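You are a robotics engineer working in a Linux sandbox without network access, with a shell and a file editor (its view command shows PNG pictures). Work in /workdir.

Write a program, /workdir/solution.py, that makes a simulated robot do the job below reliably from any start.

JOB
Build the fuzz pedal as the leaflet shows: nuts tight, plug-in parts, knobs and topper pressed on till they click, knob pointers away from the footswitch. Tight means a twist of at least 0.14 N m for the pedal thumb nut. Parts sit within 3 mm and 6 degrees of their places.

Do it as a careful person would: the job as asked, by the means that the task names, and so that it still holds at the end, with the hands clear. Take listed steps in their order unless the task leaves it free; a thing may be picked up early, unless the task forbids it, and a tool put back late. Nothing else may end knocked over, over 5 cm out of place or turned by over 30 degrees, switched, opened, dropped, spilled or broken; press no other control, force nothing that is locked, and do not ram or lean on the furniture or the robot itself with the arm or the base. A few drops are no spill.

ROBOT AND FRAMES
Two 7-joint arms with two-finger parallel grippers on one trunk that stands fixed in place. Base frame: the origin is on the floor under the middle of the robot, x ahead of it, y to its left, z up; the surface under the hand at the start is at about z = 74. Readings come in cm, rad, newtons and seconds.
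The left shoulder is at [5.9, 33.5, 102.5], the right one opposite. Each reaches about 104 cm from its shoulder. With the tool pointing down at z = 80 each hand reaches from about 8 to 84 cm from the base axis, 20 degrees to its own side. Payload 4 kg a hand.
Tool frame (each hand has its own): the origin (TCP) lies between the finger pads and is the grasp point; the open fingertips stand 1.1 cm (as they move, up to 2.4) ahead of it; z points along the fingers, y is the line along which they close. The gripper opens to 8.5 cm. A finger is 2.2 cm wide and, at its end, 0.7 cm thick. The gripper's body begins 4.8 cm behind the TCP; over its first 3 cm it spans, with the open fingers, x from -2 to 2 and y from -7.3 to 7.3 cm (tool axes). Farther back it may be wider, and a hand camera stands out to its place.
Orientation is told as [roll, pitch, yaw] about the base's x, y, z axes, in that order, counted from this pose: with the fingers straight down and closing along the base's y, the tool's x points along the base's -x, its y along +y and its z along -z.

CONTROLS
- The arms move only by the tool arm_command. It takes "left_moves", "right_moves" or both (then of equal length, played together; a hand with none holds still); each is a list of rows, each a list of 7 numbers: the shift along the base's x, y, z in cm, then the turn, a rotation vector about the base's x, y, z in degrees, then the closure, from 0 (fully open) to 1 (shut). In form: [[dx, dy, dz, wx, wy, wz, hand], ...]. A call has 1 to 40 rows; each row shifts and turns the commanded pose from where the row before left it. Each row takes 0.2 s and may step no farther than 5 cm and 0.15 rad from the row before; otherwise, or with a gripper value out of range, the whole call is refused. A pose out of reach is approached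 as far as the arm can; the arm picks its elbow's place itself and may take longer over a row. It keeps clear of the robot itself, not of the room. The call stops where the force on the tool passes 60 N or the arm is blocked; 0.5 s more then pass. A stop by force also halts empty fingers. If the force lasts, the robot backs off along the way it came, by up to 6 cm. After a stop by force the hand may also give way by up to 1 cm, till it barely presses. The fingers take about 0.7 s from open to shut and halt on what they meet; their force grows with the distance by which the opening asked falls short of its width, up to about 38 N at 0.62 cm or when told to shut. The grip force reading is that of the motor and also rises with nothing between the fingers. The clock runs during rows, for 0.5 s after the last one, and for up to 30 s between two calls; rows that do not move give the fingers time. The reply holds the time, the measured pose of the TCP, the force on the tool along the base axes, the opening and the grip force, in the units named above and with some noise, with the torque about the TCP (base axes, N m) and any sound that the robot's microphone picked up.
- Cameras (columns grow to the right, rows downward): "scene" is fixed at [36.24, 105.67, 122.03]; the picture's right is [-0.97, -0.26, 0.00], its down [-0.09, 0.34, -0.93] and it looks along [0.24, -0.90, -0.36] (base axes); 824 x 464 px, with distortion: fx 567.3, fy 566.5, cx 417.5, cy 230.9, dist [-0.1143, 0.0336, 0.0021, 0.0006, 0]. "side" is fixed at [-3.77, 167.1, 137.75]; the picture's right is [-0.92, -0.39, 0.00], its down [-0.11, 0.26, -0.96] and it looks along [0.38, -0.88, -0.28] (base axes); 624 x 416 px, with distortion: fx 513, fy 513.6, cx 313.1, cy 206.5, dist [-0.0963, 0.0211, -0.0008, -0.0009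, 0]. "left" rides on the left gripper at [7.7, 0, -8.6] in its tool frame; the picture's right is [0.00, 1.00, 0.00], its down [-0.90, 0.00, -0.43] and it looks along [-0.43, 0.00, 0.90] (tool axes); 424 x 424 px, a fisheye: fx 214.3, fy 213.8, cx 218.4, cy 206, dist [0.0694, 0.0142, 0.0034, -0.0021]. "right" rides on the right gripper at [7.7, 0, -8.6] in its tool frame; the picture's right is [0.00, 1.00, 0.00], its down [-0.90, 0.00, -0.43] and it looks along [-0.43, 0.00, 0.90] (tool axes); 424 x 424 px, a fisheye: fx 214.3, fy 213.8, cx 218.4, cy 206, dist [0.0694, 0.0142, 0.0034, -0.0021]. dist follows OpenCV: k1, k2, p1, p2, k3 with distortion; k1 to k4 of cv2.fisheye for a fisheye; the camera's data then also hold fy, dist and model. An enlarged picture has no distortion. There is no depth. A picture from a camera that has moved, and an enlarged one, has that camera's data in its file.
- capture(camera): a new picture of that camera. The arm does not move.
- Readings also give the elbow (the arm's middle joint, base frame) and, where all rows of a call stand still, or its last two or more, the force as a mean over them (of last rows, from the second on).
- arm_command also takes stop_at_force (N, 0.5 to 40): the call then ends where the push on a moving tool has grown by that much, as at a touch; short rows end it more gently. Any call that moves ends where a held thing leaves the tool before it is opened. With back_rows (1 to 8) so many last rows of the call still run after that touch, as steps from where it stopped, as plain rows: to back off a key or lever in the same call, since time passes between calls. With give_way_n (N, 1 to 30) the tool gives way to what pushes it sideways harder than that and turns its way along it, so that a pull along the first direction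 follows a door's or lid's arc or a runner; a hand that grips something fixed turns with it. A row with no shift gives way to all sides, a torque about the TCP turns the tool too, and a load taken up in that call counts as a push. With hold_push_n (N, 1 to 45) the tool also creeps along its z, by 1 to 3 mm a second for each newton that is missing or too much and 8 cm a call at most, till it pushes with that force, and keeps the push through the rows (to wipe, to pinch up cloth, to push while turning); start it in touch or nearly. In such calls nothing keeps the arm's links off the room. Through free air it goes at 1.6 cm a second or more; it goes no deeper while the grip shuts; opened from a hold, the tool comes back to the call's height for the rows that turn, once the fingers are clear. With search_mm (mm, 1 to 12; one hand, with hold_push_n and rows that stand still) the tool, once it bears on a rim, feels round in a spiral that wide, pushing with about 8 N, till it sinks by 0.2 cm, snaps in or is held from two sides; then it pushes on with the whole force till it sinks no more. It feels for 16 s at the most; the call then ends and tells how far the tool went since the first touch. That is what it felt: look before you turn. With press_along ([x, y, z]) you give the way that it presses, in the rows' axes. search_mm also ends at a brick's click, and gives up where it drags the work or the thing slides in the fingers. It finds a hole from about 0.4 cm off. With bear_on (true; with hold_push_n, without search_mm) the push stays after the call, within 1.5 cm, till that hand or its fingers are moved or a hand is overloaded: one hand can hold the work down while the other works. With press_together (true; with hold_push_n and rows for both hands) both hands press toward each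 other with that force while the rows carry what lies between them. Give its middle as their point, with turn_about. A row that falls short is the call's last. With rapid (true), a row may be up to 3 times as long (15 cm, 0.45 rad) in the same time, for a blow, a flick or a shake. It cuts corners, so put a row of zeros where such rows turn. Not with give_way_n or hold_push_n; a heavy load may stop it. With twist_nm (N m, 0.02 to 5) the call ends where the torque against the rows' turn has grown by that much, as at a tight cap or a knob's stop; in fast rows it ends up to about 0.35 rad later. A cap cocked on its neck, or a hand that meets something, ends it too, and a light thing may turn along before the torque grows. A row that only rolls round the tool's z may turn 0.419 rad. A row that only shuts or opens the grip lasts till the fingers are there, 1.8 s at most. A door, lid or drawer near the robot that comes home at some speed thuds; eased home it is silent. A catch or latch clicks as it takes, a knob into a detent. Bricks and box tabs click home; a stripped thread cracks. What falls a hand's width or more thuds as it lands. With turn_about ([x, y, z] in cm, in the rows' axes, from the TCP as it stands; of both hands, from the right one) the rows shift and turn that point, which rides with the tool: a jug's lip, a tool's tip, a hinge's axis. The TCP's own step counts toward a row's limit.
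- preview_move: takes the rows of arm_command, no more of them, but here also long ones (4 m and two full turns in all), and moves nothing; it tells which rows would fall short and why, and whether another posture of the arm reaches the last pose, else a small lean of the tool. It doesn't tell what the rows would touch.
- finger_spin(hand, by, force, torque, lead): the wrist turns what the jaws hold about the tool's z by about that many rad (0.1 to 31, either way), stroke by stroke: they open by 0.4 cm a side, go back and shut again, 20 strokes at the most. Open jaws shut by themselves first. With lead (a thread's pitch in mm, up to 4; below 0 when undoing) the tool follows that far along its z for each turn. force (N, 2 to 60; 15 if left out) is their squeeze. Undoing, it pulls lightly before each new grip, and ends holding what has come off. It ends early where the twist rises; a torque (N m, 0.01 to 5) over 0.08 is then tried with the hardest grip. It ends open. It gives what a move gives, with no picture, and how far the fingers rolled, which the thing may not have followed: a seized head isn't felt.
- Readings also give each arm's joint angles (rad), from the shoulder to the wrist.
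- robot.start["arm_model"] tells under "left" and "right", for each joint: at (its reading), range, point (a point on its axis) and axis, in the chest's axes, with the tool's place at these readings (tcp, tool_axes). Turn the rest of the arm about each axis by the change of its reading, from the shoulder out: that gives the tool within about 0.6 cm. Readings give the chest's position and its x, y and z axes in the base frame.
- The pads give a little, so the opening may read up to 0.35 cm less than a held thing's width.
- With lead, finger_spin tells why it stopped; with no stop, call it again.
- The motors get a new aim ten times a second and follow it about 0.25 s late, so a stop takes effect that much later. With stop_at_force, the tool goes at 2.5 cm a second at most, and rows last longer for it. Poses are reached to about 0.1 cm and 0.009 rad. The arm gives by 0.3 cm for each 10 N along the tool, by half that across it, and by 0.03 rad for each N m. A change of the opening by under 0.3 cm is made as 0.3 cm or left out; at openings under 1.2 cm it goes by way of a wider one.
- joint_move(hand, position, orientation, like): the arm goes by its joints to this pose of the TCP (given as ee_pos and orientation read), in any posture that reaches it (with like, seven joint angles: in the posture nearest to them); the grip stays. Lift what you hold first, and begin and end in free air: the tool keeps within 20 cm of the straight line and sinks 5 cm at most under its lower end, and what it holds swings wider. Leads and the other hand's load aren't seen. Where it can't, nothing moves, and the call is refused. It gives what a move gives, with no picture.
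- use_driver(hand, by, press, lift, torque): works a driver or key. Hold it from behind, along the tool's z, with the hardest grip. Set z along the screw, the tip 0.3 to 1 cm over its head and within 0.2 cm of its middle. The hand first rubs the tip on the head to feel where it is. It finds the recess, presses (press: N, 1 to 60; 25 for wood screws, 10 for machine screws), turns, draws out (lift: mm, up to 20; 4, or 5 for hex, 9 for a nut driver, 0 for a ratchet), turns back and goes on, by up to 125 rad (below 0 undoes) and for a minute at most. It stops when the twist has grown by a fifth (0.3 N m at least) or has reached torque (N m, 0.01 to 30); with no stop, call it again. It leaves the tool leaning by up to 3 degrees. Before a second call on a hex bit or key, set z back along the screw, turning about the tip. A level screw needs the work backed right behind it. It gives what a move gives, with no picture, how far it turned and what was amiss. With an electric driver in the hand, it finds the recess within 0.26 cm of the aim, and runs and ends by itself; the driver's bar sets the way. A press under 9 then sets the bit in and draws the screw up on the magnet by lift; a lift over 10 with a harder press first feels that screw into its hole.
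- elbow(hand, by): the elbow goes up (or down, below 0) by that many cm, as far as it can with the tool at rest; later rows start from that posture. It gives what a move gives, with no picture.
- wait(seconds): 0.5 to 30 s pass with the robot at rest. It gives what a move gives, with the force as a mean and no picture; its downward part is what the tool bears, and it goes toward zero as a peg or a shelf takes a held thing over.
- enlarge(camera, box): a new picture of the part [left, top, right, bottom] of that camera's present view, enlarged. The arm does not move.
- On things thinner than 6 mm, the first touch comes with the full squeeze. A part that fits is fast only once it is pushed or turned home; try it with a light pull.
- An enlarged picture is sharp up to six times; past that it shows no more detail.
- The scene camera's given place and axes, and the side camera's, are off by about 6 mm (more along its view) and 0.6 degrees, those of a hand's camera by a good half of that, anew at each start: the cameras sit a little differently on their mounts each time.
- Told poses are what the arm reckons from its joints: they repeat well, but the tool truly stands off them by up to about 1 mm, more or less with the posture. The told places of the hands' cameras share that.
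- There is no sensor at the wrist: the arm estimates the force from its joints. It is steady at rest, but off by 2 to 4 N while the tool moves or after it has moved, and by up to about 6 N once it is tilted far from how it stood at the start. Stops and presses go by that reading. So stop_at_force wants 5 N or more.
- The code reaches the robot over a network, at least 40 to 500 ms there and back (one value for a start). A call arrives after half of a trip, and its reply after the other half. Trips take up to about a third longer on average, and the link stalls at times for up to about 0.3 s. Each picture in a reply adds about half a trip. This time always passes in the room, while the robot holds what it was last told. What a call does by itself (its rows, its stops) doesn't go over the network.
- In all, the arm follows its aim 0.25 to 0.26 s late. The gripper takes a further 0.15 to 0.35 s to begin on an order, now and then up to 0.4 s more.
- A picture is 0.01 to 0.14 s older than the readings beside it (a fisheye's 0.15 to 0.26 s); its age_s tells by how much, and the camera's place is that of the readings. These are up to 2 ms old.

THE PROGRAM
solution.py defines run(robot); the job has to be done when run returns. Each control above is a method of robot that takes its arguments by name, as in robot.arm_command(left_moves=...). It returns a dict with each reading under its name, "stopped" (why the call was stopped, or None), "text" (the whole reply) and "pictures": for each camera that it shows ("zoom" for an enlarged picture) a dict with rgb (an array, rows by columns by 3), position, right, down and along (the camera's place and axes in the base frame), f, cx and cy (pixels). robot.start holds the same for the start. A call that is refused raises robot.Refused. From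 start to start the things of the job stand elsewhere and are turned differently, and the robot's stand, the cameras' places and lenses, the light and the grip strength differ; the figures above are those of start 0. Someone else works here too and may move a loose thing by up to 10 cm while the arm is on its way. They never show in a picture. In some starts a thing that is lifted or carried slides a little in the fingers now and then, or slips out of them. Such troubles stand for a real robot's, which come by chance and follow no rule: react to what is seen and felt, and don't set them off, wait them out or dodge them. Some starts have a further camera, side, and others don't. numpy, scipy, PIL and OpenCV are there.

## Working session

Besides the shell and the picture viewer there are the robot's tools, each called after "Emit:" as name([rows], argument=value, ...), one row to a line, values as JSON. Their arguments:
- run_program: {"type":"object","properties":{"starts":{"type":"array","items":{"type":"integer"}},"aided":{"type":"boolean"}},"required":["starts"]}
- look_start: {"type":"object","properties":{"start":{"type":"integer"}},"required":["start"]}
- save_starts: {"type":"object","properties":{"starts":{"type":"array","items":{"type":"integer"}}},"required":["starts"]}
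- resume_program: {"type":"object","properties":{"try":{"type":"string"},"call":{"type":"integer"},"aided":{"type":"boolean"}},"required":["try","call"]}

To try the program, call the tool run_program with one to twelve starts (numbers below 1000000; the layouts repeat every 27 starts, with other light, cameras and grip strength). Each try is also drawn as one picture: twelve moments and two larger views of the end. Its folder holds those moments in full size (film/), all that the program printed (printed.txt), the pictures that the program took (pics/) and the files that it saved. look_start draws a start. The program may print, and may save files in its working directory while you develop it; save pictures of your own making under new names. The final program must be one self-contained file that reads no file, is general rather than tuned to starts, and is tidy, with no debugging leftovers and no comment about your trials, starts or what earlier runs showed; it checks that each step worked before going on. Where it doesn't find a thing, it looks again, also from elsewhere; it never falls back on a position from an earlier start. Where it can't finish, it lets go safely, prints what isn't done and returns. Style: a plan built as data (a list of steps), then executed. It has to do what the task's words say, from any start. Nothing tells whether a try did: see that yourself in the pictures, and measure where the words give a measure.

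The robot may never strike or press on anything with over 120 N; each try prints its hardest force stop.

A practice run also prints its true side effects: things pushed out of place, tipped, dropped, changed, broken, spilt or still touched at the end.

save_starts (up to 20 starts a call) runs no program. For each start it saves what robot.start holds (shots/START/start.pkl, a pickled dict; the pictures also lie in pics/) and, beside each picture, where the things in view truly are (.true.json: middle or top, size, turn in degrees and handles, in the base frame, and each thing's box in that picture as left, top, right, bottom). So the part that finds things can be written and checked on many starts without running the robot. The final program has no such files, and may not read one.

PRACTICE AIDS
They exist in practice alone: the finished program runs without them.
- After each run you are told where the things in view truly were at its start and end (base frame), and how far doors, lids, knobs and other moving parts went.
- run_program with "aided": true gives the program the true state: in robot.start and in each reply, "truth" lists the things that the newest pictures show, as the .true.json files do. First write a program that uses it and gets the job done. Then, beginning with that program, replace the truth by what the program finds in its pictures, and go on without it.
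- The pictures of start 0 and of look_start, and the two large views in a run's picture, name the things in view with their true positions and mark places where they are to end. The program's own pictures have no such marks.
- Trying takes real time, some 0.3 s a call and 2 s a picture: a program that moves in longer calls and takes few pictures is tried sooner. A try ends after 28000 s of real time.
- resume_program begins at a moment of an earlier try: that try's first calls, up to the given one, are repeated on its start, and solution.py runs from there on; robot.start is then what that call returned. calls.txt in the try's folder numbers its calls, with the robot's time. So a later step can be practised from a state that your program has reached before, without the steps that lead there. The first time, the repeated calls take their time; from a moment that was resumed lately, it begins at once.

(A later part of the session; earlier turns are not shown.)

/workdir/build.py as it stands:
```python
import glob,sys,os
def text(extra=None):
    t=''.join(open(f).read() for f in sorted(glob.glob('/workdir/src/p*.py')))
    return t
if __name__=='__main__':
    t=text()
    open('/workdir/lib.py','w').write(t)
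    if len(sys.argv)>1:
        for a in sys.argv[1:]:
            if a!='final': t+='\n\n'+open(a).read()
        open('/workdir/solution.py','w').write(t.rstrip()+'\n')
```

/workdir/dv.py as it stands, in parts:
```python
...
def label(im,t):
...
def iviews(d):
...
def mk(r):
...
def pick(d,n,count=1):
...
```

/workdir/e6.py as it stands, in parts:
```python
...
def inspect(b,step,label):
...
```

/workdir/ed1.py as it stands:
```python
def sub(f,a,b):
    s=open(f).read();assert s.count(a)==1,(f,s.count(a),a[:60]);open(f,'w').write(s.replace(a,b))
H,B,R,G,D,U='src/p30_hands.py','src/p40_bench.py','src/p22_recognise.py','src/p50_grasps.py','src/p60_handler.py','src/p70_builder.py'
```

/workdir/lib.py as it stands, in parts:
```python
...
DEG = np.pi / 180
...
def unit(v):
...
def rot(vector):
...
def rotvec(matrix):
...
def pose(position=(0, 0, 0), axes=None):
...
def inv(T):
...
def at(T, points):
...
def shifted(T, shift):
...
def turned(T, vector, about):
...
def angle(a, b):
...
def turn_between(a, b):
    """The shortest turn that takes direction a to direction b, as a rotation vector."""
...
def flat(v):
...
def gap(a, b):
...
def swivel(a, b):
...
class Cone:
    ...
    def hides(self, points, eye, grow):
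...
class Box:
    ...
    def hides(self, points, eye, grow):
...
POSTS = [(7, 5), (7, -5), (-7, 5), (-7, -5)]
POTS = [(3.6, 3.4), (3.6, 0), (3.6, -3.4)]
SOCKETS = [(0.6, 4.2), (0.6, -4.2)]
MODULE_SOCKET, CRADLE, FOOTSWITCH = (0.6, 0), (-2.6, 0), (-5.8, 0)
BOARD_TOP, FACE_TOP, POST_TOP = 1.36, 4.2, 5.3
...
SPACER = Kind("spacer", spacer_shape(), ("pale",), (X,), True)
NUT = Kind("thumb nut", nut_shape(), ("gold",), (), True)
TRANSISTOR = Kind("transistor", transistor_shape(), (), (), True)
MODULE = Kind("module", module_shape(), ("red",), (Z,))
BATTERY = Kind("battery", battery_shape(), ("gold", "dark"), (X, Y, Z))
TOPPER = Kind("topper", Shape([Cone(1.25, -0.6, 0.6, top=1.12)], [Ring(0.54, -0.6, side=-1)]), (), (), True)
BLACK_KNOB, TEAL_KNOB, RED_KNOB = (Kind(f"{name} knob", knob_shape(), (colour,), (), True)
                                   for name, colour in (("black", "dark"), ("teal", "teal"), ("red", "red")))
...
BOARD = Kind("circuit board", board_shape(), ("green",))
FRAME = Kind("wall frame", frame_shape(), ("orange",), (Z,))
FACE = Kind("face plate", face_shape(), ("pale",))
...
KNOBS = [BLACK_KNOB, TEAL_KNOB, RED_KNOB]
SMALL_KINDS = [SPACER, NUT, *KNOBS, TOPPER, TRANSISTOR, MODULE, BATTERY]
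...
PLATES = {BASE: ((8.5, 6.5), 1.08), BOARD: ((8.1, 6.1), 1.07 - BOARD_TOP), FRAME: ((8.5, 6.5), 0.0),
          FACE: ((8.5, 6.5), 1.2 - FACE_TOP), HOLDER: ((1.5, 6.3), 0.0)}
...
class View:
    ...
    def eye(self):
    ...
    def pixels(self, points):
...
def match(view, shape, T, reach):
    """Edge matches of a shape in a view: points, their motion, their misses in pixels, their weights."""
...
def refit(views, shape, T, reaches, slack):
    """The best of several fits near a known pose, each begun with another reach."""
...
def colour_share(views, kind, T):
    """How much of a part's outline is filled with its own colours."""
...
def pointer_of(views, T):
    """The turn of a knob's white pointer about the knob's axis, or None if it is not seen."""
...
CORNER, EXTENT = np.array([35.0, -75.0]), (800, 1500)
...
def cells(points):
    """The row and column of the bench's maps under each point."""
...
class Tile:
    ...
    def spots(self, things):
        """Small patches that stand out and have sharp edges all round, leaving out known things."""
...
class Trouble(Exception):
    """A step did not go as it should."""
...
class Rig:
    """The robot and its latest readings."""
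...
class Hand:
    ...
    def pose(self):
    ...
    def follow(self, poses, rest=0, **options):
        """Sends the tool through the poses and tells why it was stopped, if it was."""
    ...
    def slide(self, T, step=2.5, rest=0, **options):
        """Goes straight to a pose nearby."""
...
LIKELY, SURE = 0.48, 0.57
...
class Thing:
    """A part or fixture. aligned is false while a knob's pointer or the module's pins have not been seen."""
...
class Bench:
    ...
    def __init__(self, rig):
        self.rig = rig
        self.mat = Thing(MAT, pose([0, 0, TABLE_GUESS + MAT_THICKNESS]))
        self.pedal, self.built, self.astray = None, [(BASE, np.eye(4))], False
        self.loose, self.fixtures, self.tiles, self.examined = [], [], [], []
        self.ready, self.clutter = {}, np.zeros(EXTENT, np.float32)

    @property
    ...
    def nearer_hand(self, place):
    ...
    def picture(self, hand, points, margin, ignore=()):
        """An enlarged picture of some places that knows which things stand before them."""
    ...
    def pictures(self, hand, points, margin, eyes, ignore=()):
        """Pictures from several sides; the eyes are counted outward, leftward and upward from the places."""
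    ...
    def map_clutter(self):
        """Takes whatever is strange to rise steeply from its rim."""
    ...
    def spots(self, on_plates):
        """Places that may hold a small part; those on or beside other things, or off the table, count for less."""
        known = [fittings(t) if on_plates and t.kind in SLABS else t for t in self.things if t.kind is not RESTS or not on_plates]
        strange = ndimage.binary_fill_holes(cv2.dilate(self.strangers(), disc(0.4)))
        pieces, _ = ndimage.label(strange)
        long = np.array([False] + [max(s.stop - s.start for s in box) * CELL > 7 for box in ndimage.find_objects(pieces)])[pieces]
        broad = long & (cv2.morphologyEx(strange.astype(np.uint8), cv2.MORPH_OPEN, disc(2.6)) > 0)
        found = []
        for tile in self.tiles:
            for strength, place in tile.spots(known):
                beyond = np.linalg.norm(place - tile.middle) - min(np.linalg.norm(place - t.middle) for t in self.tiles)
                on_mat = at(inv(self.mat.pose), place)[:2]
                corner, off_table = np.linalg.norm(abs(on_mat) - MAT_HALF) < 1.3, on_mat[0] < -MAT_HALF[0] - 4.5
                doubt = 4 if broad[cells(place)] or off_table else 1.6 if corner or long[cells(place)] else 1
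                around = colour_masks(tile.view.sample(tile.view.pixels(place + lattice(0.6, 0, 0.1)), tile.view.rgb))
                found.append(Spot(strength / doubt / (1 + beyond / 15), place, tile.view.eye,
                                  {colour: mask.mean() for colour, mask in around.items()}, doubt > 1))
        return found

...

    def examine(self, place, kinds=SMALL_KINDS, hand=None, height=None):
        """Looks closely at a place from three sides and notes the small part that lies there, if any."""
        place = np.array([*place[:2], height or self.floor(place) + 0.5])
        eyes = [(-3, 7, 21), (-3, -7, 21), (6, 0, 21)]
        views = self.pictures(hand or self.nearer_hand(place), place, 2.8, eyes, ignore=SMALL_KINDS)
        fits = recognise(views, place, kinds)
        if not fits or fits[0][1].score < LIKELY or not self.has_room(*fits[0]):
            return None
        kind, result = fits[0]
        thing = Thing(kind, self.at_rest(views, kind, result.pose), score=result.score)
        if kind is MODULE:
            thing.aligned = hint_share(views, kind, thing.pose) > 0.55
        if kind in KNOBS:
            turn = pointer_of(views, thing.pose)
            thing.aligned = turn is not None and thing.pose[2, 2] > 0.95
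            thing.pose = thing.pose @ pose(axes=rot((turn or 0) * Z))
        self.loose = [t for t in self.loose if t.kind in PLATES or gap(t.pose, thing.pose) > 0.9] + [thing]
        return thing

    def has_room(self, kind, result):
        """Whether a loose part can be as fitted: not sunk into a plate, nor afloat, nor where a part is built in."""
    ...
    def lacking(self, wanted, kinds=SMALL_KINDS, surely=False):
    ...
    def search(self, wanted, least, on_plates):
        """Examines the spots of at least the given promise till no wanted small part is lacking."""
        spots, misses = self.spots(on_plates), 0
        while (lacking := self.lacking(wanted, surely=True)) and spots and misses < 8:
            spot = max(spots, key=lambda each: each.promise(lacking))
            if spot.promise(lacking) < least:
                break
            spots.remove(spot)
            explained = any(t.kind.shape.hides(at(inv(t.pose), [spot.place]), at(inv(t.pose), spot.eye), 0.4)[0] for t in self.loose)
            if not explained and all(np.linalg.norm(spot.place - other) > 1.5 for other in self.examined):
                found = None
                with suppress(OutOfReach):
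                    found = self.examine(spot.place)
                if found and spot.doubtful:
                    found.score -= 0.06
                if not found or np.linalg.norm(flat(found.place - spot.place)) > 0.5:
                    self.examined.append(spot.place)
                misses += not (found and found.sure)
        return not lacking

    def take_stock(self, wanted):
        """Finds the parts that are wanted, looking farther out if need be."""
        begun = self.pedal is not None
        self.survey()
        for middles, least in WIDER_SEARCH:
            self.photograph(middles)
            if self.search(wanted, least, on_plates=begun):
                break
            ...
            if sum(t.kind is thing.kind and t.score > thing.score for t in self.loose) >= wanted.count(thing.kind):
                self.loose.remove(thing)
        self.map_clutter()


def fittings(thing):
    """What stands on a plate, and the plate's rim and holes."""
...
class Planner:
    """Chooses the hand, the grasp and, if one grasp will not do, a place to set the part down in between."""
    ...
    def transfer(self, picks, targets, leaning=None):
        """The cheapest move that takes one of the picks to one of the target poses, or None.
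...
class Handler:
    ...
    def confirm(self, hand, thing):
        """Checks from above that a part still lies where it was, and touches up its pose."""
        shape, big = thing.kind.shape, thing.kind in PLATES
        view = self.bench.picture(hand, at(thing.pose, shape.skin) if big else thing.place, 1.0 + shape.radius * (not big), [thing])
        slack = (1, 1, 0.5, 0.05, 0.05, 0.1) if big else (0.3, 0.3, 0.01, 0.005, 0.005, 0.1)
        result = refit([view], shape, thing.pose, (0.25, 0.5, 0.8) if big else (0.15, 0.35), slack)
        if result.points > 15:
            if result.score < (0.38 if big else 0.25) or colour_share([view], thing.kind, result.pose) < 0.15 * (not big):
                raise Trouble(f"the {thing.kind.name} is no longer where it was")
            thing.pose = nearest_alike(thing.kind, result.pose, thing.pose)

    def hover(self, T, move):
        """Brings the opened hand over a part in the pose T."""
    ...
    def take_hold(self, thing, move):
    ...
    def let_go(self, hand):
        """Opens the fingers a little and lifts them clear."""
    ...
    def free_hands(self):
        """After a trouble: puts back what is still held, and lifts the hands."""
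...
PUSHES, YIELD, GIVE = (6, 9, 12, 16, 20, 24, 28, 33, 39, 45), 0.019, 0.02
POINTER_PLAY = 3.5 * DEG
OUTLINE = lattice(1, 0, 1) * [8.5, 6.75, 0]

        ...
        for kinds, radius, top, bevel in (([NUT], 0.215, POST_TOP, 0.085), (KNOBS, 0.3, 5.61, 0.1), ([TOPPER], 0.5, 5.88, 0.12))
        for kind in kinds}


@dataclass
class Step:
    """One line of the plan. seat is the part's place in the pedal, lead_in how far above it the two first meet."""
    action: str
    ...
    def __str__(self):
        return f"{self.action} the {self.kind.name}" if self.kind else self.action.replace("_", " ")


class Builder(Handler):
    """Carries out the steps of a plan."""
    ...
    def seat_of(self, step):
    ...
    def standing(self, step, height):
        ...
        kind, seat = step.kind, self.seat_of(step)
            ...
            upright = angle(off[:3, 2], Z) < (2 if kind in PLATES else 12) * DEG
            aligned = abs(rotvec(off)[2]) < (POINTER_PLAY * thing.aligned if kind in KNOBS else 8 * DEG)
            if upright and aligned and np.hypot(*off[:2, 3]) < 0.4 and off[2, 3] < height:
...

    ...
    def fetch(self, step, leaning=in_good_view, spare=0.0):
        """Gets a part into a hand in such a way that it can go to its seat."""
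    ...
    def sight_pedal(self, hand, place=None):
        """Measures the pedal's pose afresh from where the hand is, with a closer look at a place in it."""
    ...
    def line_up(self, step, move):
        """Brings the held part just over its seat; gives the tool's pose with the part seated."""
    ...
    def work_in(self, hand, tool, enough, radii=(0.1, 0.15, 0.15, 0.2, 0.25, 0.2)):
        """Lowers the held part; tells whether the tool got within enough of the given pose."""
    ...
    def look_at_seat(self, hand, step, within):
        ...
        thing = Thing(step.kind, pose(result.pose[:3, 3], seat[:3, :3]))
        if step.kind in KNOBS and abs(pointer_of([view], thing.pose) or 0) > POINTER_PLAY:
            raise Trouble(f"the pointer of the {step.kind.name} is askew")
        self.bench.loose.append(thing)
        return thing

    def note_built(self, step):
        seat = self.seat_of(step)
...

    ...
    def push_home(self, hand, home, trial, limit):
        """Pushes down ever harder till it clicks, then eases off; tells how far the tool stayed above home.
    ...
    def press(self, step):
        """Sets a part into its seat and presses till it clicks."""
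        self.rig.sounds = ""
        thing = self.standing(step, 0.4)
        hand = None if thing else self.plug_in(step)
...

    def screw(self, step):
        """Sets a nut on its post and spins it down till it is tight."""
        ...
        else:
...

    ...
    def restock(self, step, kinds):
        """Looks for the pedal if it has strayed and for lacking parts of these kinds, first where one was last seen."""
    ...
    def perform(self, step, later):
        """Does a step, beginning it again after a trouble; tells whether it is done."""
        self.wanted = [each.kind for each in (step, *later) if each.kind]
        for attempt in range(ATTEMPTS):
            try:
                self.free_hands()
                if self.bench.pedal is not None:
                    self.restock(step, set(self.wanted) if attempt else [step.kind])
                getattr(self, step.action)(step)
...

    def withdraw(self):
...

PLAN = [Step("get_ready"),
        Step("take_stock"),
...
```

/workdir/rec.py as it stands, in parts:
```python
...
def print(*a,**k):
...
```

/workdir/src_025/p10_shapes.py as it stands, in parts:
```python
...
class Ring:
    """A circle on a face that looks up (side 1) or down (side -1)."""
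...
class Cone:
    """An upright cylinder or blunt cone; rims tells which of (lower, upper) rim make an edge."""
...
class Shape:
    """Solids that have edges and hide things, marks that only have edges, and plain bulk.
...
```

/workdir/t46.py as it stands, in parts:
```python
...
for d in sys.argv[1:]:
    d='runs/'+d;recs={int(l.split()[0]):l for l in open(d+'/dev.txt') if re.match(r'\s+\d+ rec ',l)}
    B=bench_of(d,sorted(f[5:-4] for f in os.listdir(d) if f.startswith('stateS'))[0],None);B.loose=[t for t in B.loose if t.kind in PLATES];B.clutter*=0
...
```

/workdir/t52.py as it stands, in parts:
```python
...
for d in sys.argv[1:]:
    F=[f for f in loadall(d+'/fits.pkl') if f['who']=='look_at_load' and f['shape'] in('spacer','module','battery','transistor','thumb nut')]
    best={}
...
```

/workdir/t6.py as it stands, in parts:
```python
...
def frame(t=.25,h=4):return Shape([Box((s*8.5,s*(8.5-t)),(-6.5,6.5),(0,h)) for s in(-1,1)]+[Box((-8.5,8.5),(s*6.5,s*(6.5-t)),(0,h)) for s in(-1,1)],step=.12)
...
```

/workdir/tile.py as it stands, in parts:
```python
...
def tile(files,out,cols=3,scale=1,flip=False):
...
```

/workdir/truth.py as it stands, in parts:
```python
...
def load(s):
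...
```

View /workdir/pics/a.png

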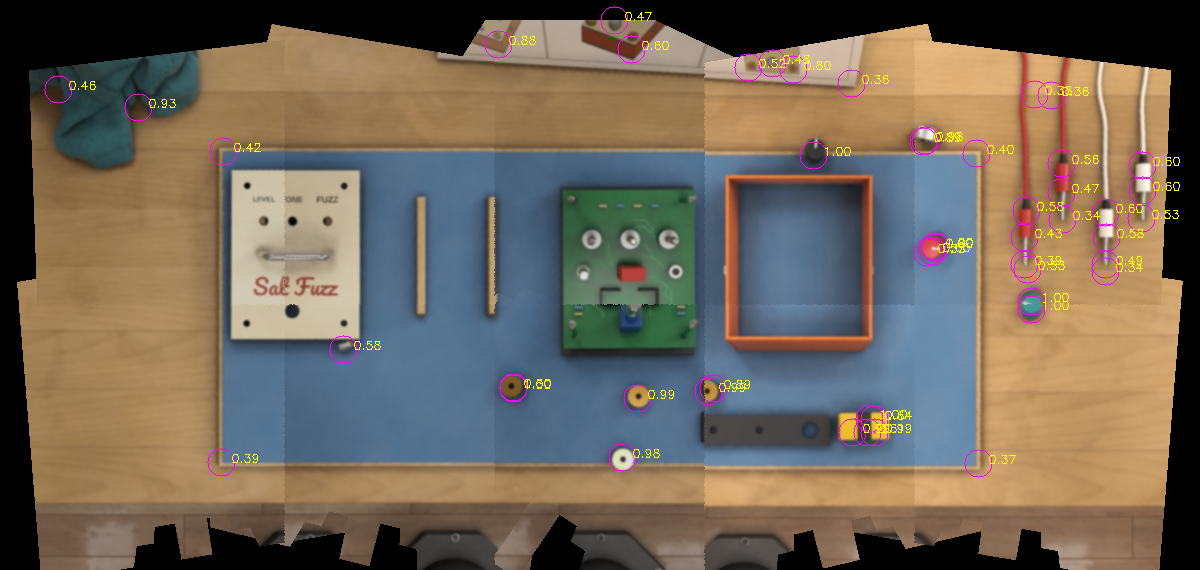

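```bash
cd /workdir && cat > t53.py <<'E'
from dv import *
import re
D=[]
for s in (21,24,25,26):
    d=f'runs/027_start{s}';L=open(d+'/dev.txt').read().split('\n');todo={}
    for a,b in zip(L,L[1:]):
        m=re.match(r'XI (.*?) (\d+) 0\.',a)
        if m and '[(' in b:
            kind=[k for k in('module','transistor','battery') if k in b.split('[(')[0]][-1]
            t=eval(b[b.index('[('):b.index(')]')+2])[0];seat=list(map(float,b.split('seat [')[1].strip('] ').split()))
            todo[int(m[2])]=(kind,t,seat,s,m[1])
    V=[r for r in iviews(d) if r['tag']=='inspect']
    for k,r in enumerate(V):
        if r['n'] in todo:D.append((todo[r['n']],V[k:k+3]))
pickle.dump(D,open('insp.pkl','wb'))
ims=[]
for (kind,t,seat,s,lab),V in [x for x in D if x[0][0]=='transistor'][::3][:4]:
    for r in V:
        v=mk(r);c=v.pixels(np.array(seat));im=cv2.getRectSubPix(v.rgb[...,::-1].copy(),(170,170),(float(c[0]),float(c[1])))
        ims.append(label(cv2.resize(im,None,fx=2.2,fy=2.2,interpolation=cv2.INTER_CUBIC),f'{s} t{t[1]}'))
tile(ims,'pics/a.png',3,1)
E
python3 t53.py
```

```text
(no output)
```

View /workdir/pics/a.png

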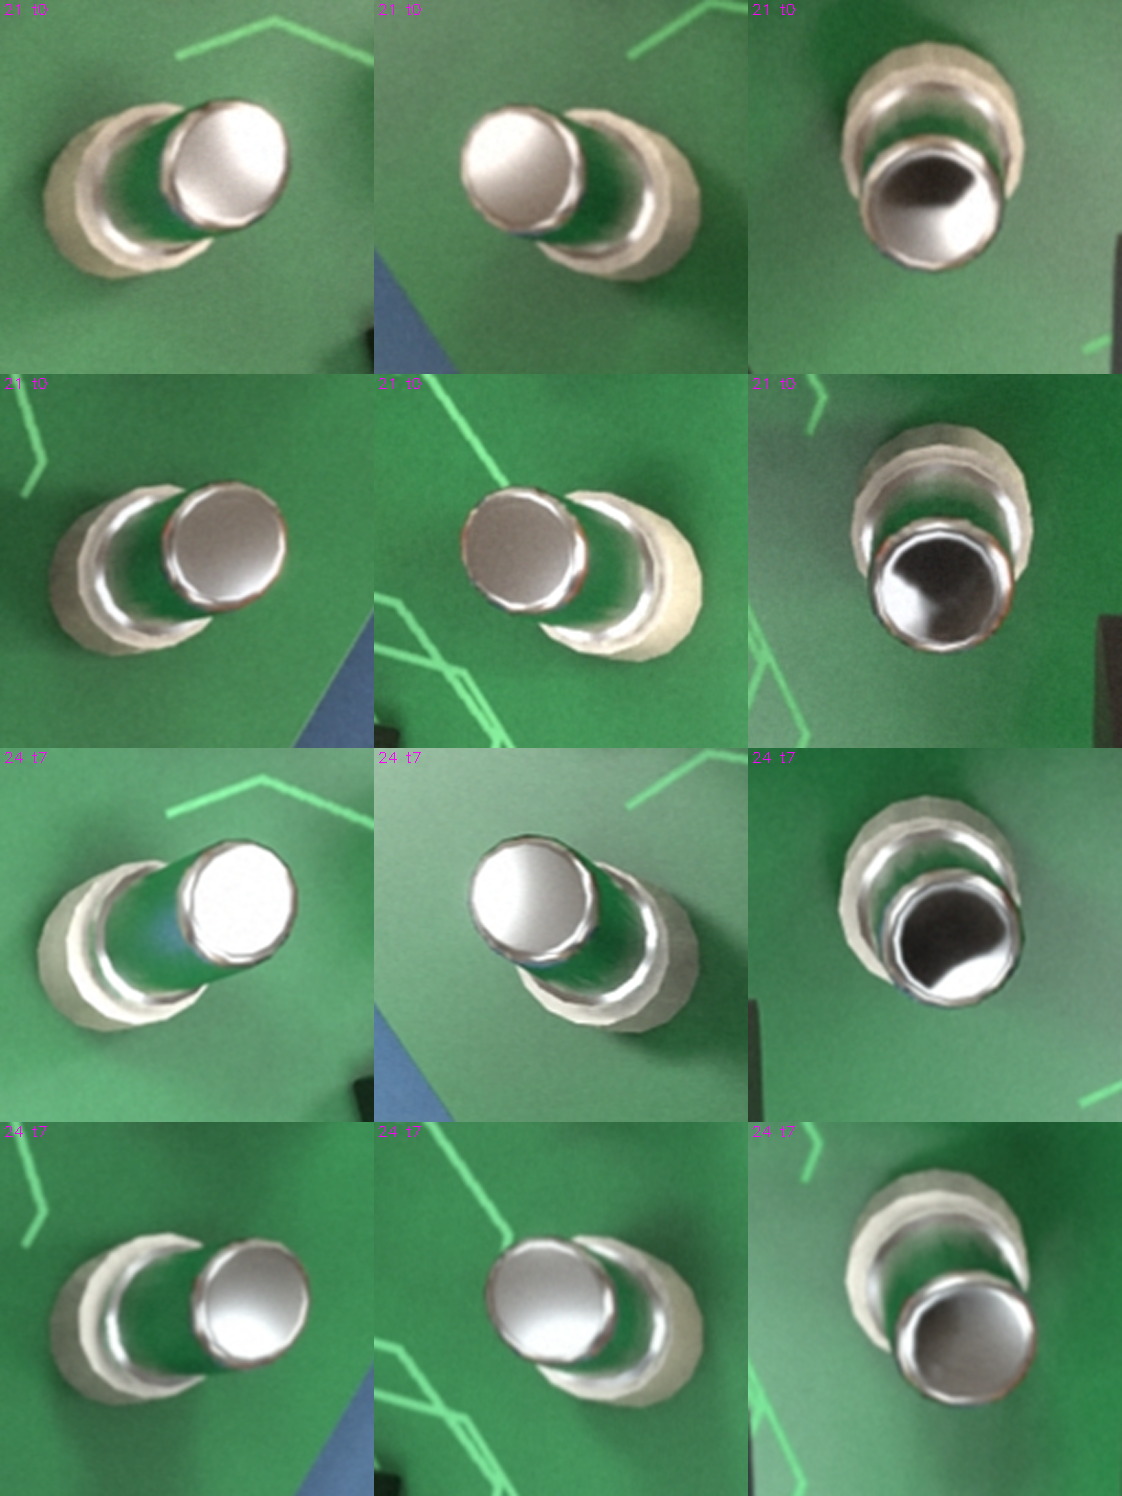

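```bash
cd /workdir && for s in 24 21; do awk '/== step 10/,/STATE 11/' runs/027_start$s/dev.txt | grep -E "sink|wiggle|look_at" | cut -c1-130; awk '/XT battery battery/,0' runs/027_start$s/dev.txt | grep -E "sink|push_home" | cut -c1-120 | head -11; done
cat > t54.py <<'E'
from dv import *
D=pickle.load(open('insp.pkl','rb'))
SOCKET=Shape([Cone(0.6,-1.2,-0.6)],step=0.04)
LID=Shape(marks=[Ring(0.45,0.54)],step=0.04)
for (kind,t,seat,s,lab),V in D:
    if kind!='transistor':continue
    vs=[mk(r) for r in V];S=pose(seat)
    lid=refit(vs,LID,S,(.15,.3,.45),(.4,.4,.3,1e-4,1e-4,1e-4))
    for v in vs:v.screens.append((Shape(bulk=[Cone(.58,-.6,.6)]),lid.pose))
    so=refit(vs,SOCKET,S,(.15,.3),(.3,.3,.3,1e-4,1e-4,1e-4))
    d=lid.pose[:3,3]-so.pose[:3,3]
    print(s,lab[:14].ljust(14),'true',t[1],'lid %.2f so %.2f'%(lid.score,so.score),d.round(2),'lean %.1f'%(np.hypot(*d[:2])/1.55/DEG),(so.pose[:3,3]-seat).round(2))
E
python3 t54.py; sed -n 1,145p src/p10_shapes.py | grep -A32 "^class Cone"
```

```text
  472 fit look_at_load battery 0.67 n183 d [-0.014  0.001 -0.002] r [ 0. -0. -0.] at [-0.008  0.001  2.181]
  472 fit look_at_load battery 0.68 n183 d [-0.021  0.002  0.008] r [ 0. -0. -0.] at [-0.015  0.002  2.192]
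  472 fit look_at_load battery 0.68 n183 d [-0.025  0.002  0.02 ] r [ 0.   0.1 -0.1] at [-0.019  0.002  2.203]
  476 t1021 descend<sink r [69.8  -2.54 80.78] F [ 0.5 -0.3  2. ] w 4.79 T[70.0,-2.5,78.7]^0 
  477 t1022 descend<sink r [69.76 -2.53 80.71] F [ 0.9 -0.5  2.3] w 4.79 T[70.0,-2.5,78.6]^0 
  480 t1026 look_at_seat<lay r [69.7  -2.55 85.47] F [-1.5 -0.2 -1.3] w 5.62  
  481 fit look_at_seat battery 0.65 n197 d [0.01  0.02  0.027] r [0.  0.  0.7] at [69.933 -2.557 78.485]
  490 t1043 descend<sink r [70.68 -2.25 81.96] F [-0.3  0.1  0.2] w 0.0 T[70.0,-2.5,78.5]^0 stopped in row 3 (right hand
  491 t1045 push_home<push_with_fingertips r [70.7  -2.24 81.91] F [-1.1  0.   8.3] w 0.0 T[70.1,-2.5,78.5]^2 
  492 t1046 push_home<push_with_fingertips r [70.69 -2.24 81.84] F [-1.6 -1.2 11.8] w 0.0 T[70.1,-2.5,78.4]^1 
  493 t1048 push_home<push_with_fingertips r [70.66 -2.24 81.82] F [-2.2 -1.1 16.4] w 0.0 T[70.1,-2.5,78.4]^0 
  494 t1050 push_home<push_with_fingertips r [70.66 -2.24 81.82] F [-3.1 -0.7 19.6] w 0.0 T[70.1,-2.5,78.4]^0 
  495 t1052 push_home<push_with_fingertips r [70.65 -2.24 81.81] F [-3.6 -1.6 24. ] w 0.0 T[70.1,-2.5,78.4]^0 
  496 t1053 push_home<push_with_fingertips r [70.65 -2.24 81.81] F [-3.6 -1.5 28.3] w 0.0 T[70.1,-2.5,78.4]^0 
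  497 t1055 push_home<push_with_fingertips r [70.64 -2.24 81.81] F [-3.8 -1.4 33.4] w 0.0 T[70.1,-2.5,78.4]^0 
  498 t1057 push_home<push_with_fingertips r [70.69 -2.21 81.83] F [-0.1  0.   6.6] w 0.0 T[70.1,-2.4,78.4]^0 
  501 t1066 push_home<push_with_fingertips r [70.69 -2.17 81.84] F [-1.3 -0.3  9.3] w 0.0 T[70.1,-2.4,78.4]^0 
  502 t1068 push_home<push_with_fingertips r [70.69 -2.18 81.84] F [-1.1 -1.  12.4] w 0.0 T[70.1,-2.4,78.4]^0 
  476 fit look_at_load battery 0.63 n185 d [-0.022  0.004 -0.   ] r [-0.  0.  0.] at [0.033 0.004 2.165]
  476 fit look_at_load battery 0.66 n185 d [-0.043  0.009  0.039] r [0. 0. 0.] at [0.012 0.009 2.204]
  476 fit look_at_load battery 0.71 n193 d [-0.043  0.008  0.06 ] r [ 0.1 -2.6  0.1] at [0.013 0.008 2.225]
  482 t1025 descend<sink r [69.72 -2.5  80.77] F [1.9 2.4 1.3] w 4.8 T[70.0,-2.5,78.7]^0 
  483 t1026 descend<sink r [69.76 -2.54 80.65] F [1.1 1.5 2. ] w 4.8 T[70.0,-2.5,78.6]^0 
  486 t1030 look_at_seat<lay r [69.78 -2.54 85.56] F [0.8 1.6 0. ] w 5.6  
  487 fit look_at_seat battery 0.67 n195 d [ 0.029 -0.046  0.016] r [ 0.  -0.   0.8] at [69.983 -2.553 78.474]
  496 t1047 descend<sink r [70.69 -2.31 81.96] F [2.  0.7 1.8] w 0.0 T[70.0,-2.5,78.5]^0 stopped in row 3 (right hand): 
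  497 t1049 push_home<push_with_fingertips r [70.72 -2.27 81.91] F [-0.8 -0.2  8.9] w 0.0 T[70.1,-2.5,78.5]^2 
  498 t1050 push_home<push_with_fingertips r [70.7  -2.26 81.85] F [-0.6  0.3 11.7] w 0.0 T[70.1,-2.5,78.4]^0 
  499 t1052 push_home<push_with_fingertips r [70.7  -2.26 81.84] F [-1.6  0.5 16.2] w 0.0 T[70.1,-2.5,78.4]^0 
  500 t1054 push_home<push_with_fingertips r [70.7  -2.27 81.84] F [-1.   0.3 20.1] w 0.0 T[70.1,-2.5,78.4]^0 
  501 t1056 push_home<push_with_fingertips r [70.7  -2.28 81.84] F [-1.4  0.6 24.4] w 0.0 T[70.1,-2.5,78.4]^0 
  502 t1057 push_home<push_with_fingertips r [70.69 -2.29 81.84] F [-0.6  1.2 28.3] w 0.0 T[70.1,-2.5,78.4]^0 
  503 t1059 push_home<push_with_fingertips r [70.68 -2.29 81.83] F [-1.6 -0.3 33.3] w 0.0 T[70.1,-2.5,78.4]^0 
  504 t1061 push_home<push_with_fingertips r [70.74 -2.26 81.86] F [2.4 1.4 6.4] w 0.0 T[70.1,-2.5,78.4]^0 
  507 t1070 push_home<push_with_fingertips r [70.78 -2.21 81.85] F [2.7 2.1 7.3] w 0.0 T[70.0,-2.5,78.4]^0 
  508 t1072 push_home<push_with_fingertips r [70.81 -2.19 81.84] F [-0.5  0.  11.7] w 0.0 T[70.0,-2.5,78.4]^0 
21 after press    true 0 lid 0.60 so 0.77 [-0.    0.    0.09] lean 0.1 [ 0.06 -0.01 -0.03]
21 after bending  true 6 lid 0.57 so 0.78 [ 0.02 -0.14  0.01] lean 5.2 [0.07 0.02 0.04]
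21 after press    true 4 lid 0.63 so 0.79 [-0.06  0.09  0.01] lean 4.0 [ 0.01 -0.01  0.01]
21 after squeeze  true 0 lid 0.57 so 0.68 [-0.01 -0.01  0.01] lean 0.5 [ 0.02 -0.    0.04]
21 after bending  true 8 lid 0.56 so 0.67 [-0.02 -0.2   0.09] lean 7.4 [-0.02 -0.07 -0.02]
24 after press    true 2 lid 0.62 so 0.90 [-0.01 -0.05 -0.01] lean 2.0 [0.05 0.05 0.01]
24 after bending  true 7 lid 0.57 so 0.88 [ 0.04 -0.15 -0.03] lean 5.6 [ 0.05  0.03 -0.02]
24 after press    true 6 lid 0.56 so 0.69 [0.17 0.02 0.  ] lean 6.2 [0.06 0.03 0.04]
24 after squeeze  true 2 lid 0.57 so 0.86 [0.   0.03 0.05] lean 1.0 [-0.01  0.06  0.  ]
24 after bending  true 7 lid 0.53 so 0.90 [ 0.02 -0.16  0.02] lean 5.8 [ 0.04 -0.01  0.02]
26 after press    true 0 lid 0.66 so 0.92 [-0.03  0.01 -0.04] lean 1.0 [0.13 0.12 0.07]
26 after bending  true 8 lid 0.65 so 0.94 [-0.16 -0.12  0.04] lean 7.6 [0.02 0.07 0.06]
class Cone:
    """An upright cylinder or blunt cone; rims tells which of (lower, upper) rim make an edge."""

    def __init__(self, radius, z0, z1, xy=(0, 0), top=None, rims=(True, True), sides=True):
        self.radii = (radius, radius if top is None else top)
        self.z, self.xy, self.rims, self.sides = (z0, z1), np.array([*xy, 0.0]), rims, sides

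    def edges(self, eye, step):
        rel = eye - self.xy
        slope = (self.radii[0] - self.radii[1]) / (self.z[1] - self.z[0])
        reach = self.radii[0] - slope * (rel[2] - self.z[0])
        found = []
        for radius, z, side, wanted in zip(self.radii, self.z, (-1, 1), self.rims):
            if wanted:
                out, along = circle(radius, step)
                seen = (out @ rel > reach) | ((rel[2] - z) * side > 0)
                found.append((self.xy + radius * out[seen] + z * Z, along[seen]))
        if self.sides and np.hypot(*rel[:2]) > abs(reach):
            for sign in (-1, 1):
                out = heading(yaw_of(rel) + sign * np.arccos(reach / np.hypot(*rel[:2])))
                found.append(line(*(self.xy + r * out + z * Z for r, z in zip(self.radii, self.z)), step))
        return found

    def hides(self, points, eye, grow):
        p, d = points - self.xy, eye - points
        radius = (max(self.radii) if grow > 0 else min(self.radii)) + grow
        a = np.maximum((d[:, :2] ** 2).sum(1), 1e-9)
        mid = -(p[:, :2] * d[:, :2]).sum(1) / a
        square = mid ** 2 - ((p[:, :2] ** 2).sum(1) - radius ** 2) / a
        half = np.sqrt(np.maximum(square, 0))
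        t = (np.array([[self.z[0] - grow], [self.z[1] + grow]]) - p[:, 2]) / (d[:, 2] + 1e-9)
        return np.maximum(np.maximum(mid - half, t.min(0)), 0) < np.minimum(np.minimum(mid + half, t.max(0)), 1)
```

```bash
cd /workdir && rm -rf src_027 && cp -r src src_027 && python3 - <<'E'
from ed1 import *
# confirm from two heights at flat angles
sub(D,'''        """Checks from above that a part still lies where it was, and touches up its pose."""
        shape, big = thing.kind.shape, thing.kind in PLATES
        view = self.bench.picture(hand, at(thing.pose, shape.skin) if big else thing.place, 1.0 + shape.radius * (not big), [thing])
        slack = (1, 1, 0.5, 0.05, 0.05, 0.1) if big else (0.3, 0.3, 0.01, 0.005, 0.005, 0.1)
        result = refit([view], shape, thing.pose, (0.25, 0.5, 0.8) if big else (0.15, 0.35), slack)
        if result.points > 15:
            if result.score < (0.38 if big else 0.25) or colour_share([view], thing.kind, result.pose) < 0.15 * (not big):
''','''        """Checks that a part still lies where it was, and touches up its pose.

        Seen at a flat angle, it takes a second picture from higher up to tell how far off it is.
        """
        shape, big = thing.kind.shape, thing.kind in PLATES
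        views = [self.bench.picture(hand, at(thing.pose, shape.skin) if big else thing.place, 1.0 + shape.radius * (not big), [thing])]
        if not big and unit(views[0].eye - thing.place)[2] < 0.72:
            hand.slide(shifted(hand.aim, 6 * Z), rest=3)
            views.append(self.bench.picture(hand, thing.place, 1.0 + shape.radius, [thing]))
        slack = (1, 1, 0.5, 0.05, 0.05, 0.1) if big else (0.3, 0.3, 0.3 if views[1:] else 0.01, 0.005, 0.005, 0.1)
        result = refit(views, shape, thing.pose, (0.25, 0.5, 0.8) if big else (0.15, 0.3, 0.5), slack)
        if result.points > 15:
            if result.score < (0.38 if big else 0.25) or colour_share(views, thing.kind, result.pose) < 0.15 * (not big):
''')
# search
sub(B,'''        self.ready, self.clutter = {}, np.zeros(EXTENT, np.float32)
''','''        self.ready, self.familiar, self.clutter = {}, [], np.zeros(EXTENT, np.float32)
''')
sub(B,'''        """Places that may hold a small part; those on or beside other things, or off the table, count for less."""''',
'''        """Places that may hold a small part; familiar ones, and those on other things or off the table, count for less."""''')
sub(B,'''                doubt = 4 if broad[cells(place)] or off_table else 1.6 if corner or long[cells(place)] else 1
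''','''                doubt = 4 if broad[cells(place)] or off_table else 1.6 if corner or long[cells(place)] else 1
                if any(np.linalg.norm(place - other) < 0.7 for other in self.familiar):
                    doubt = max(doubt, 3)
''')
sub(B,'''    def examine(self, place, kinds=SMALL_KINDS, hand=None, height=None):''','''    def examine(self, place, kinds=SMALL_KINDS, hand=None, height=None, doubt=0.0):''')
sub(B,'''        if not fits or fits[0][1].score < LIKELY or not self.has_room(*fits[0]):''','''        if not fits or fits[0][1].score - doubt < LIKELY or not self.has_room(*fits[0]):''')
sub(B,'''score=result.score)
        if kind is MODULE''','''score=result.score - doubt)
        if kind is MODULE''')
sub(B,'''            explained = any(t.kind.shape.hides(at(inv(t.pose), [spot.place]), at(inv(t.pose), spot.eye), 0.4)[0] for t in self.loose)
''','''            explained = any(t.kind.shape.hides(at(inv(t.pose), [spot.place]), at(inv(t.pose), spot.eye), 0.4)[0]
                            for t in self.loose if t.kind not in PLATES)
''')
sub(B,'''                    found = self.examine(spot.place)
                if found and spot.doubtful:
                    found.score -= 0.06
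''','''                    found = self.examine(spot.place, doubt=0.06 * spot.doubtful)
''')
sub(B,'''                self.loose.remove(thing)
        self.map_clutter()
''','''                self.loose.remove(thing)
        if not self.familiar and not self.lacking(wanted):
            self.familiar = [spot.place for spot in self.spots(on_plates=True)]
        self.map_clutter()
''')
# builder
sub(U,'''POINTER_PLAY = 3.5 * DEG
''','''LEAN_PLAY, POINTER_PLAY = 3.5 * DEG, 2.5 * DEG
''')
sub(U,'''        for kind in kinds}

''','''        for kind in kinds}

# A transistor's can mirrors what is around it, so its lean is told from how its lid stands over its socket.
LID, SOCKET, LID_LEVER = Shape(marks=[Ring(0.45, 0.54)], step=0.04), Shape([Cone(0.6, -1.2, -0.6)], step=0.04), 1.4

''')
sub(U,'''(POINTER_PLAY * thing.aligned if kind in KNOBS else 8 * DEG)''','''(40 * thing.aligned if kind in KNOBS else 8) * DEG''')
sub(U,'''        if step.kind in KNOBS and abs(pointer_of([view], thing.pose) or 0) > POINTER_PLAY:
            raise Trouble(f"the pointer of the {step.kind.name} is askew")
''','')
sub(U,'''    def note_built(self, step):''','''    def inspect(self, step):
        """Looks at a small part in its seat from three sides and gives its pose in the seat's frame."""
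        kind, middle = step.kind, self.seat_of(step)[:3, 3]
        hand = self.bench.nearer_hand(middle)
        views = self.bench.pictures(hand, middle, kind.shape.radius + 1, [(-3, 7, 17), (-3, -7, 17), (5, 0, 17)], [kind])
        self.sight_pedal(hand)
        seat, shifts = self.seat_of(step), (0.4, 0.4, 0.3)
        if kind is TRANSISTOR:
            result = refit(views, LID, seat, (0.15, 0.3, 0.45), (*shifts, 1e-4, 1e-4, 1e-4))
            for view in views:
                view.screens.append((Shape(bulk=[Cone(0.58, -0.6, 0.6)]), result.pose))
            socket = refit(views, SOCKET, seat, (0.15, 0.3), (*shifts, 1e-4, 1e-4, 1e-4))
            lean = turn_between(Z, flat(result.pose[:3, 3] - socket.pose[:3, 3]) + LID_LEVER * Z)
            result.pose = turned(result.pose, lean, result.pose[:3, 3])
        else:
            result = refit(views, kind.shape, seat, (0.12, 0.25, 0.4, 0.6), (*shifts, 0.3, 0.3, 1e-4 if kind.round else 0.1))
        turn = pointer_of(views, result.pose) if kind in KNOBS else 0.0
        if result.score < 0.35 or turn is None:
            raise Trouble(f"the {kind.name} is not to be made out in its seat")
        return inv(seat) @ result.pose @ pose(axes=rot(turn * Z))

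    def set_right(self, step, off):
        """Takes hold of a part that sits askew by off, turns its pointer home and rocks it upright."""
        part = Thing(step.kind, self.seat_of(step))
        planner = Planner(self.bench, part, [t for t in self.bench.things if t.kind in PLATES or gap(t.pose, part.pose) > 0.9])
        picks = [(grip, axes, opening, costs + 100 * abs(np.cross(grip.jaw, off[:3, 2])[2]))
                 for grip, axes, opening, costs in planner.picks(part.pose)]
        move = planner.transfer(sorted(picks, key=lambda pick: pick[3].min()), [part.pose])
        if move is None:
            raise Trouble(f"no hand can take the {step.kind.name} in its seat")
        hand = move.hand
        self.hover(part.pose, move)
        self.sight_pedal(hand, step.seat)
        part.pose = self.seat_of(step)
        self.take_hold(part, move)
        foot, back = part.place - Z, -part.pose[:3, :3] @ rotvec(off)
        home = turned(hand.aim, np.clip(back[2], -0.3, 0.3) * (step.kind in KNOBS) * Z, foot)
        hand.slide(home)
        hand.follow([turned(home, share * flat(back), foot) for share in (0.3, 0.6, 0.6, 0.6, 0.3, 0)], rest=2)
        self.let_go(hand)

    def note_built(self, step):''')
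sub(U,'''        """Sets a part into its seat and presses till it clicks."""
        self.rig.sounds = ""
''','''        """Sets a part into its seat and presses till it clicks."""
''')
sub(U,'''                self.free_hands()
                if self.bench.pedal is not None:''','''                self.free_hands()
                self.rig.sounds = ""
                if self.bench.pedal is not None:''')
sub(U,'''    def screw(self, step):''','''    def tuck_in(self, step):
        """Lowers a part into its cradle and pushes it down."""
        move = self.fetch(step)
        tool = self.line_up(step, move)
        if not self.work_in(move.hand, tool, 0.4 * step.lead_in):
            raise Trouble(f"the {step.kind.name} does not go into its cradle")
        self.push_home(move.hand, tool[2, 3], 20, 20)
        self.let_go(move.hand)
        self.last_seen = self.seat_of(step)[:3, 3]
        off = self.inspect(step)
        if angle(off[:3, 2], Z) > 5 * DEG or np.linalg.norm(off[:3, 3]) > 0.4:
            raise Trouble(f"the {step.kind.name} lies askew in its cradle")
        self.note_built(step)

    def straighten(self, step):
        """Sees that a part that has clicked stands upright, a knob with its pointer away from the footswitch."""
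        off = self.inspect(step)
        if angle(off[:3, 2], Z) > LEAN_PLAY or abs(rotvec(off)[2]) > (POINTER_PLAY if step.kind in KNOBS else LEAN_PLAY):
            self.set_right(step, off)
            if swivel(self.inspect(step), np.eye(4)) > 4.5 * DEG:
                raise Trouble(f"the {step.kind.name} still sits askew")

    def screw(self, step):''')
sub(U,'''        self.wanted = [each.kind for each in (step, *later) if each.kind]''','''        self.wanted = [each.kind for each in (step, *later) if each.lead_in]''')
sub(U,'''self.restock(step, set(self.wanted) if attempt else [step.kind])''','''self.restock(step, set(self.wanted) if attempt else [step.kind])''')
s=open(U).read()
i=s.index('PLAN = [')
s=s[:i]+'''def push_fit(kind, seat, lead_in):
    return [Step("press", kind, seat, lead_in), Step("straighten", kind, seat)]


PLAN = [Step("get_ready"),
        Step("take_stock"),
        *(Step("lay", SPACER, (*xy, 0.6), POST_TOP) for xy in POSTS),
        Step("lay", BOARD, lead_in=POST_TOP - 1.2),
        *push_fit(MODULE, (*MODULE_SOCKET, 2.61), 0.5),
        *push_fit(TRANSISTOR, (*SOCKETS[0], 2.56), 0.5),
        *push_fit(TRANSISTOR, (*SOCKETS[1], 2.56), 0.5),
        Step("tuck_in", BATTERY, (*CRADLE, 2.21), 0.6),
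        Step("make_room"),
        Step("lay", FRAME, lead_in=1.4),
        Step("lay", FACE, lead_in=1.9),
        *(Step("screw", NUT, (*xy, FACE_TOP + 0.6), POST_TOP - FACE_TOP) for xy in POSTS[::-1]),
        Step("slide_back"),
        *push_fit(TOPPER, (*FOOTSWITCH, 5.7), 0.8),
        *push_fit(BLACK_KNOB, (*POTS[0], 5.5), 1.0),
        *push_fit(TEAL_KNOB, (*POTS[1], 5.5), 1.0),
        *push_fit(RED_KNOB, (*POTS[2], 5.5), 1.0)]


def run(robot):
    builder, undone = Builder(Rig(robot)), []
    for number, step in enumerate(PLAN):
        if builder.perform(step, PLAN[number + 1:]):
            continue
        if step.action != "straighten":
            undone += PLAN[number:]
            break
        undone.append(step)
    builder.withdraw()
    print("Not done: " + "; ".join(map(str, undone)) + "." if undone else "The pedal is built.")
'''
s=s.replace('''        return f"{self.action} the {self.kind.name}" if self.kind else self.action.replace("_", " ")''','''        return self.action.replace("_", " ") + (f" the {self.kind.name}" if self.kind else "")''')
open(U,'w').write(s)
E
python3 build.py && python3 -c "
from lib import *
for i,s in enumerate(PLAN):print(i,s,end='; ')"
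```

```text
0 get ready; 1 take stock; 2 lay the spacer; 3 lay the spacer; 4 lay the spacer; 5 lay the spacer; 6 lay the circuit board; 7 press the module; 8 straighten the module; 9 press the transistor; 10 straighten the transistor; 11 press the transistor; 12 straighten the transistor; 13 tuck in the battery; 14 make room; 15 lay the wall frame; 16 lay the face plate; 17 screw the thumb nut; 18 screw the thumb nut; 19 screw the thumb nut; 20 screw the thumb nut; 21 slide back; 22 press the topper; 23 straighten the topper; 24 press the black knob; 25 straighten the black knob; 26 press the teal knob; 27 straighten the teal knob; 28 press the red knob; 29 straighten the red knob; 
```

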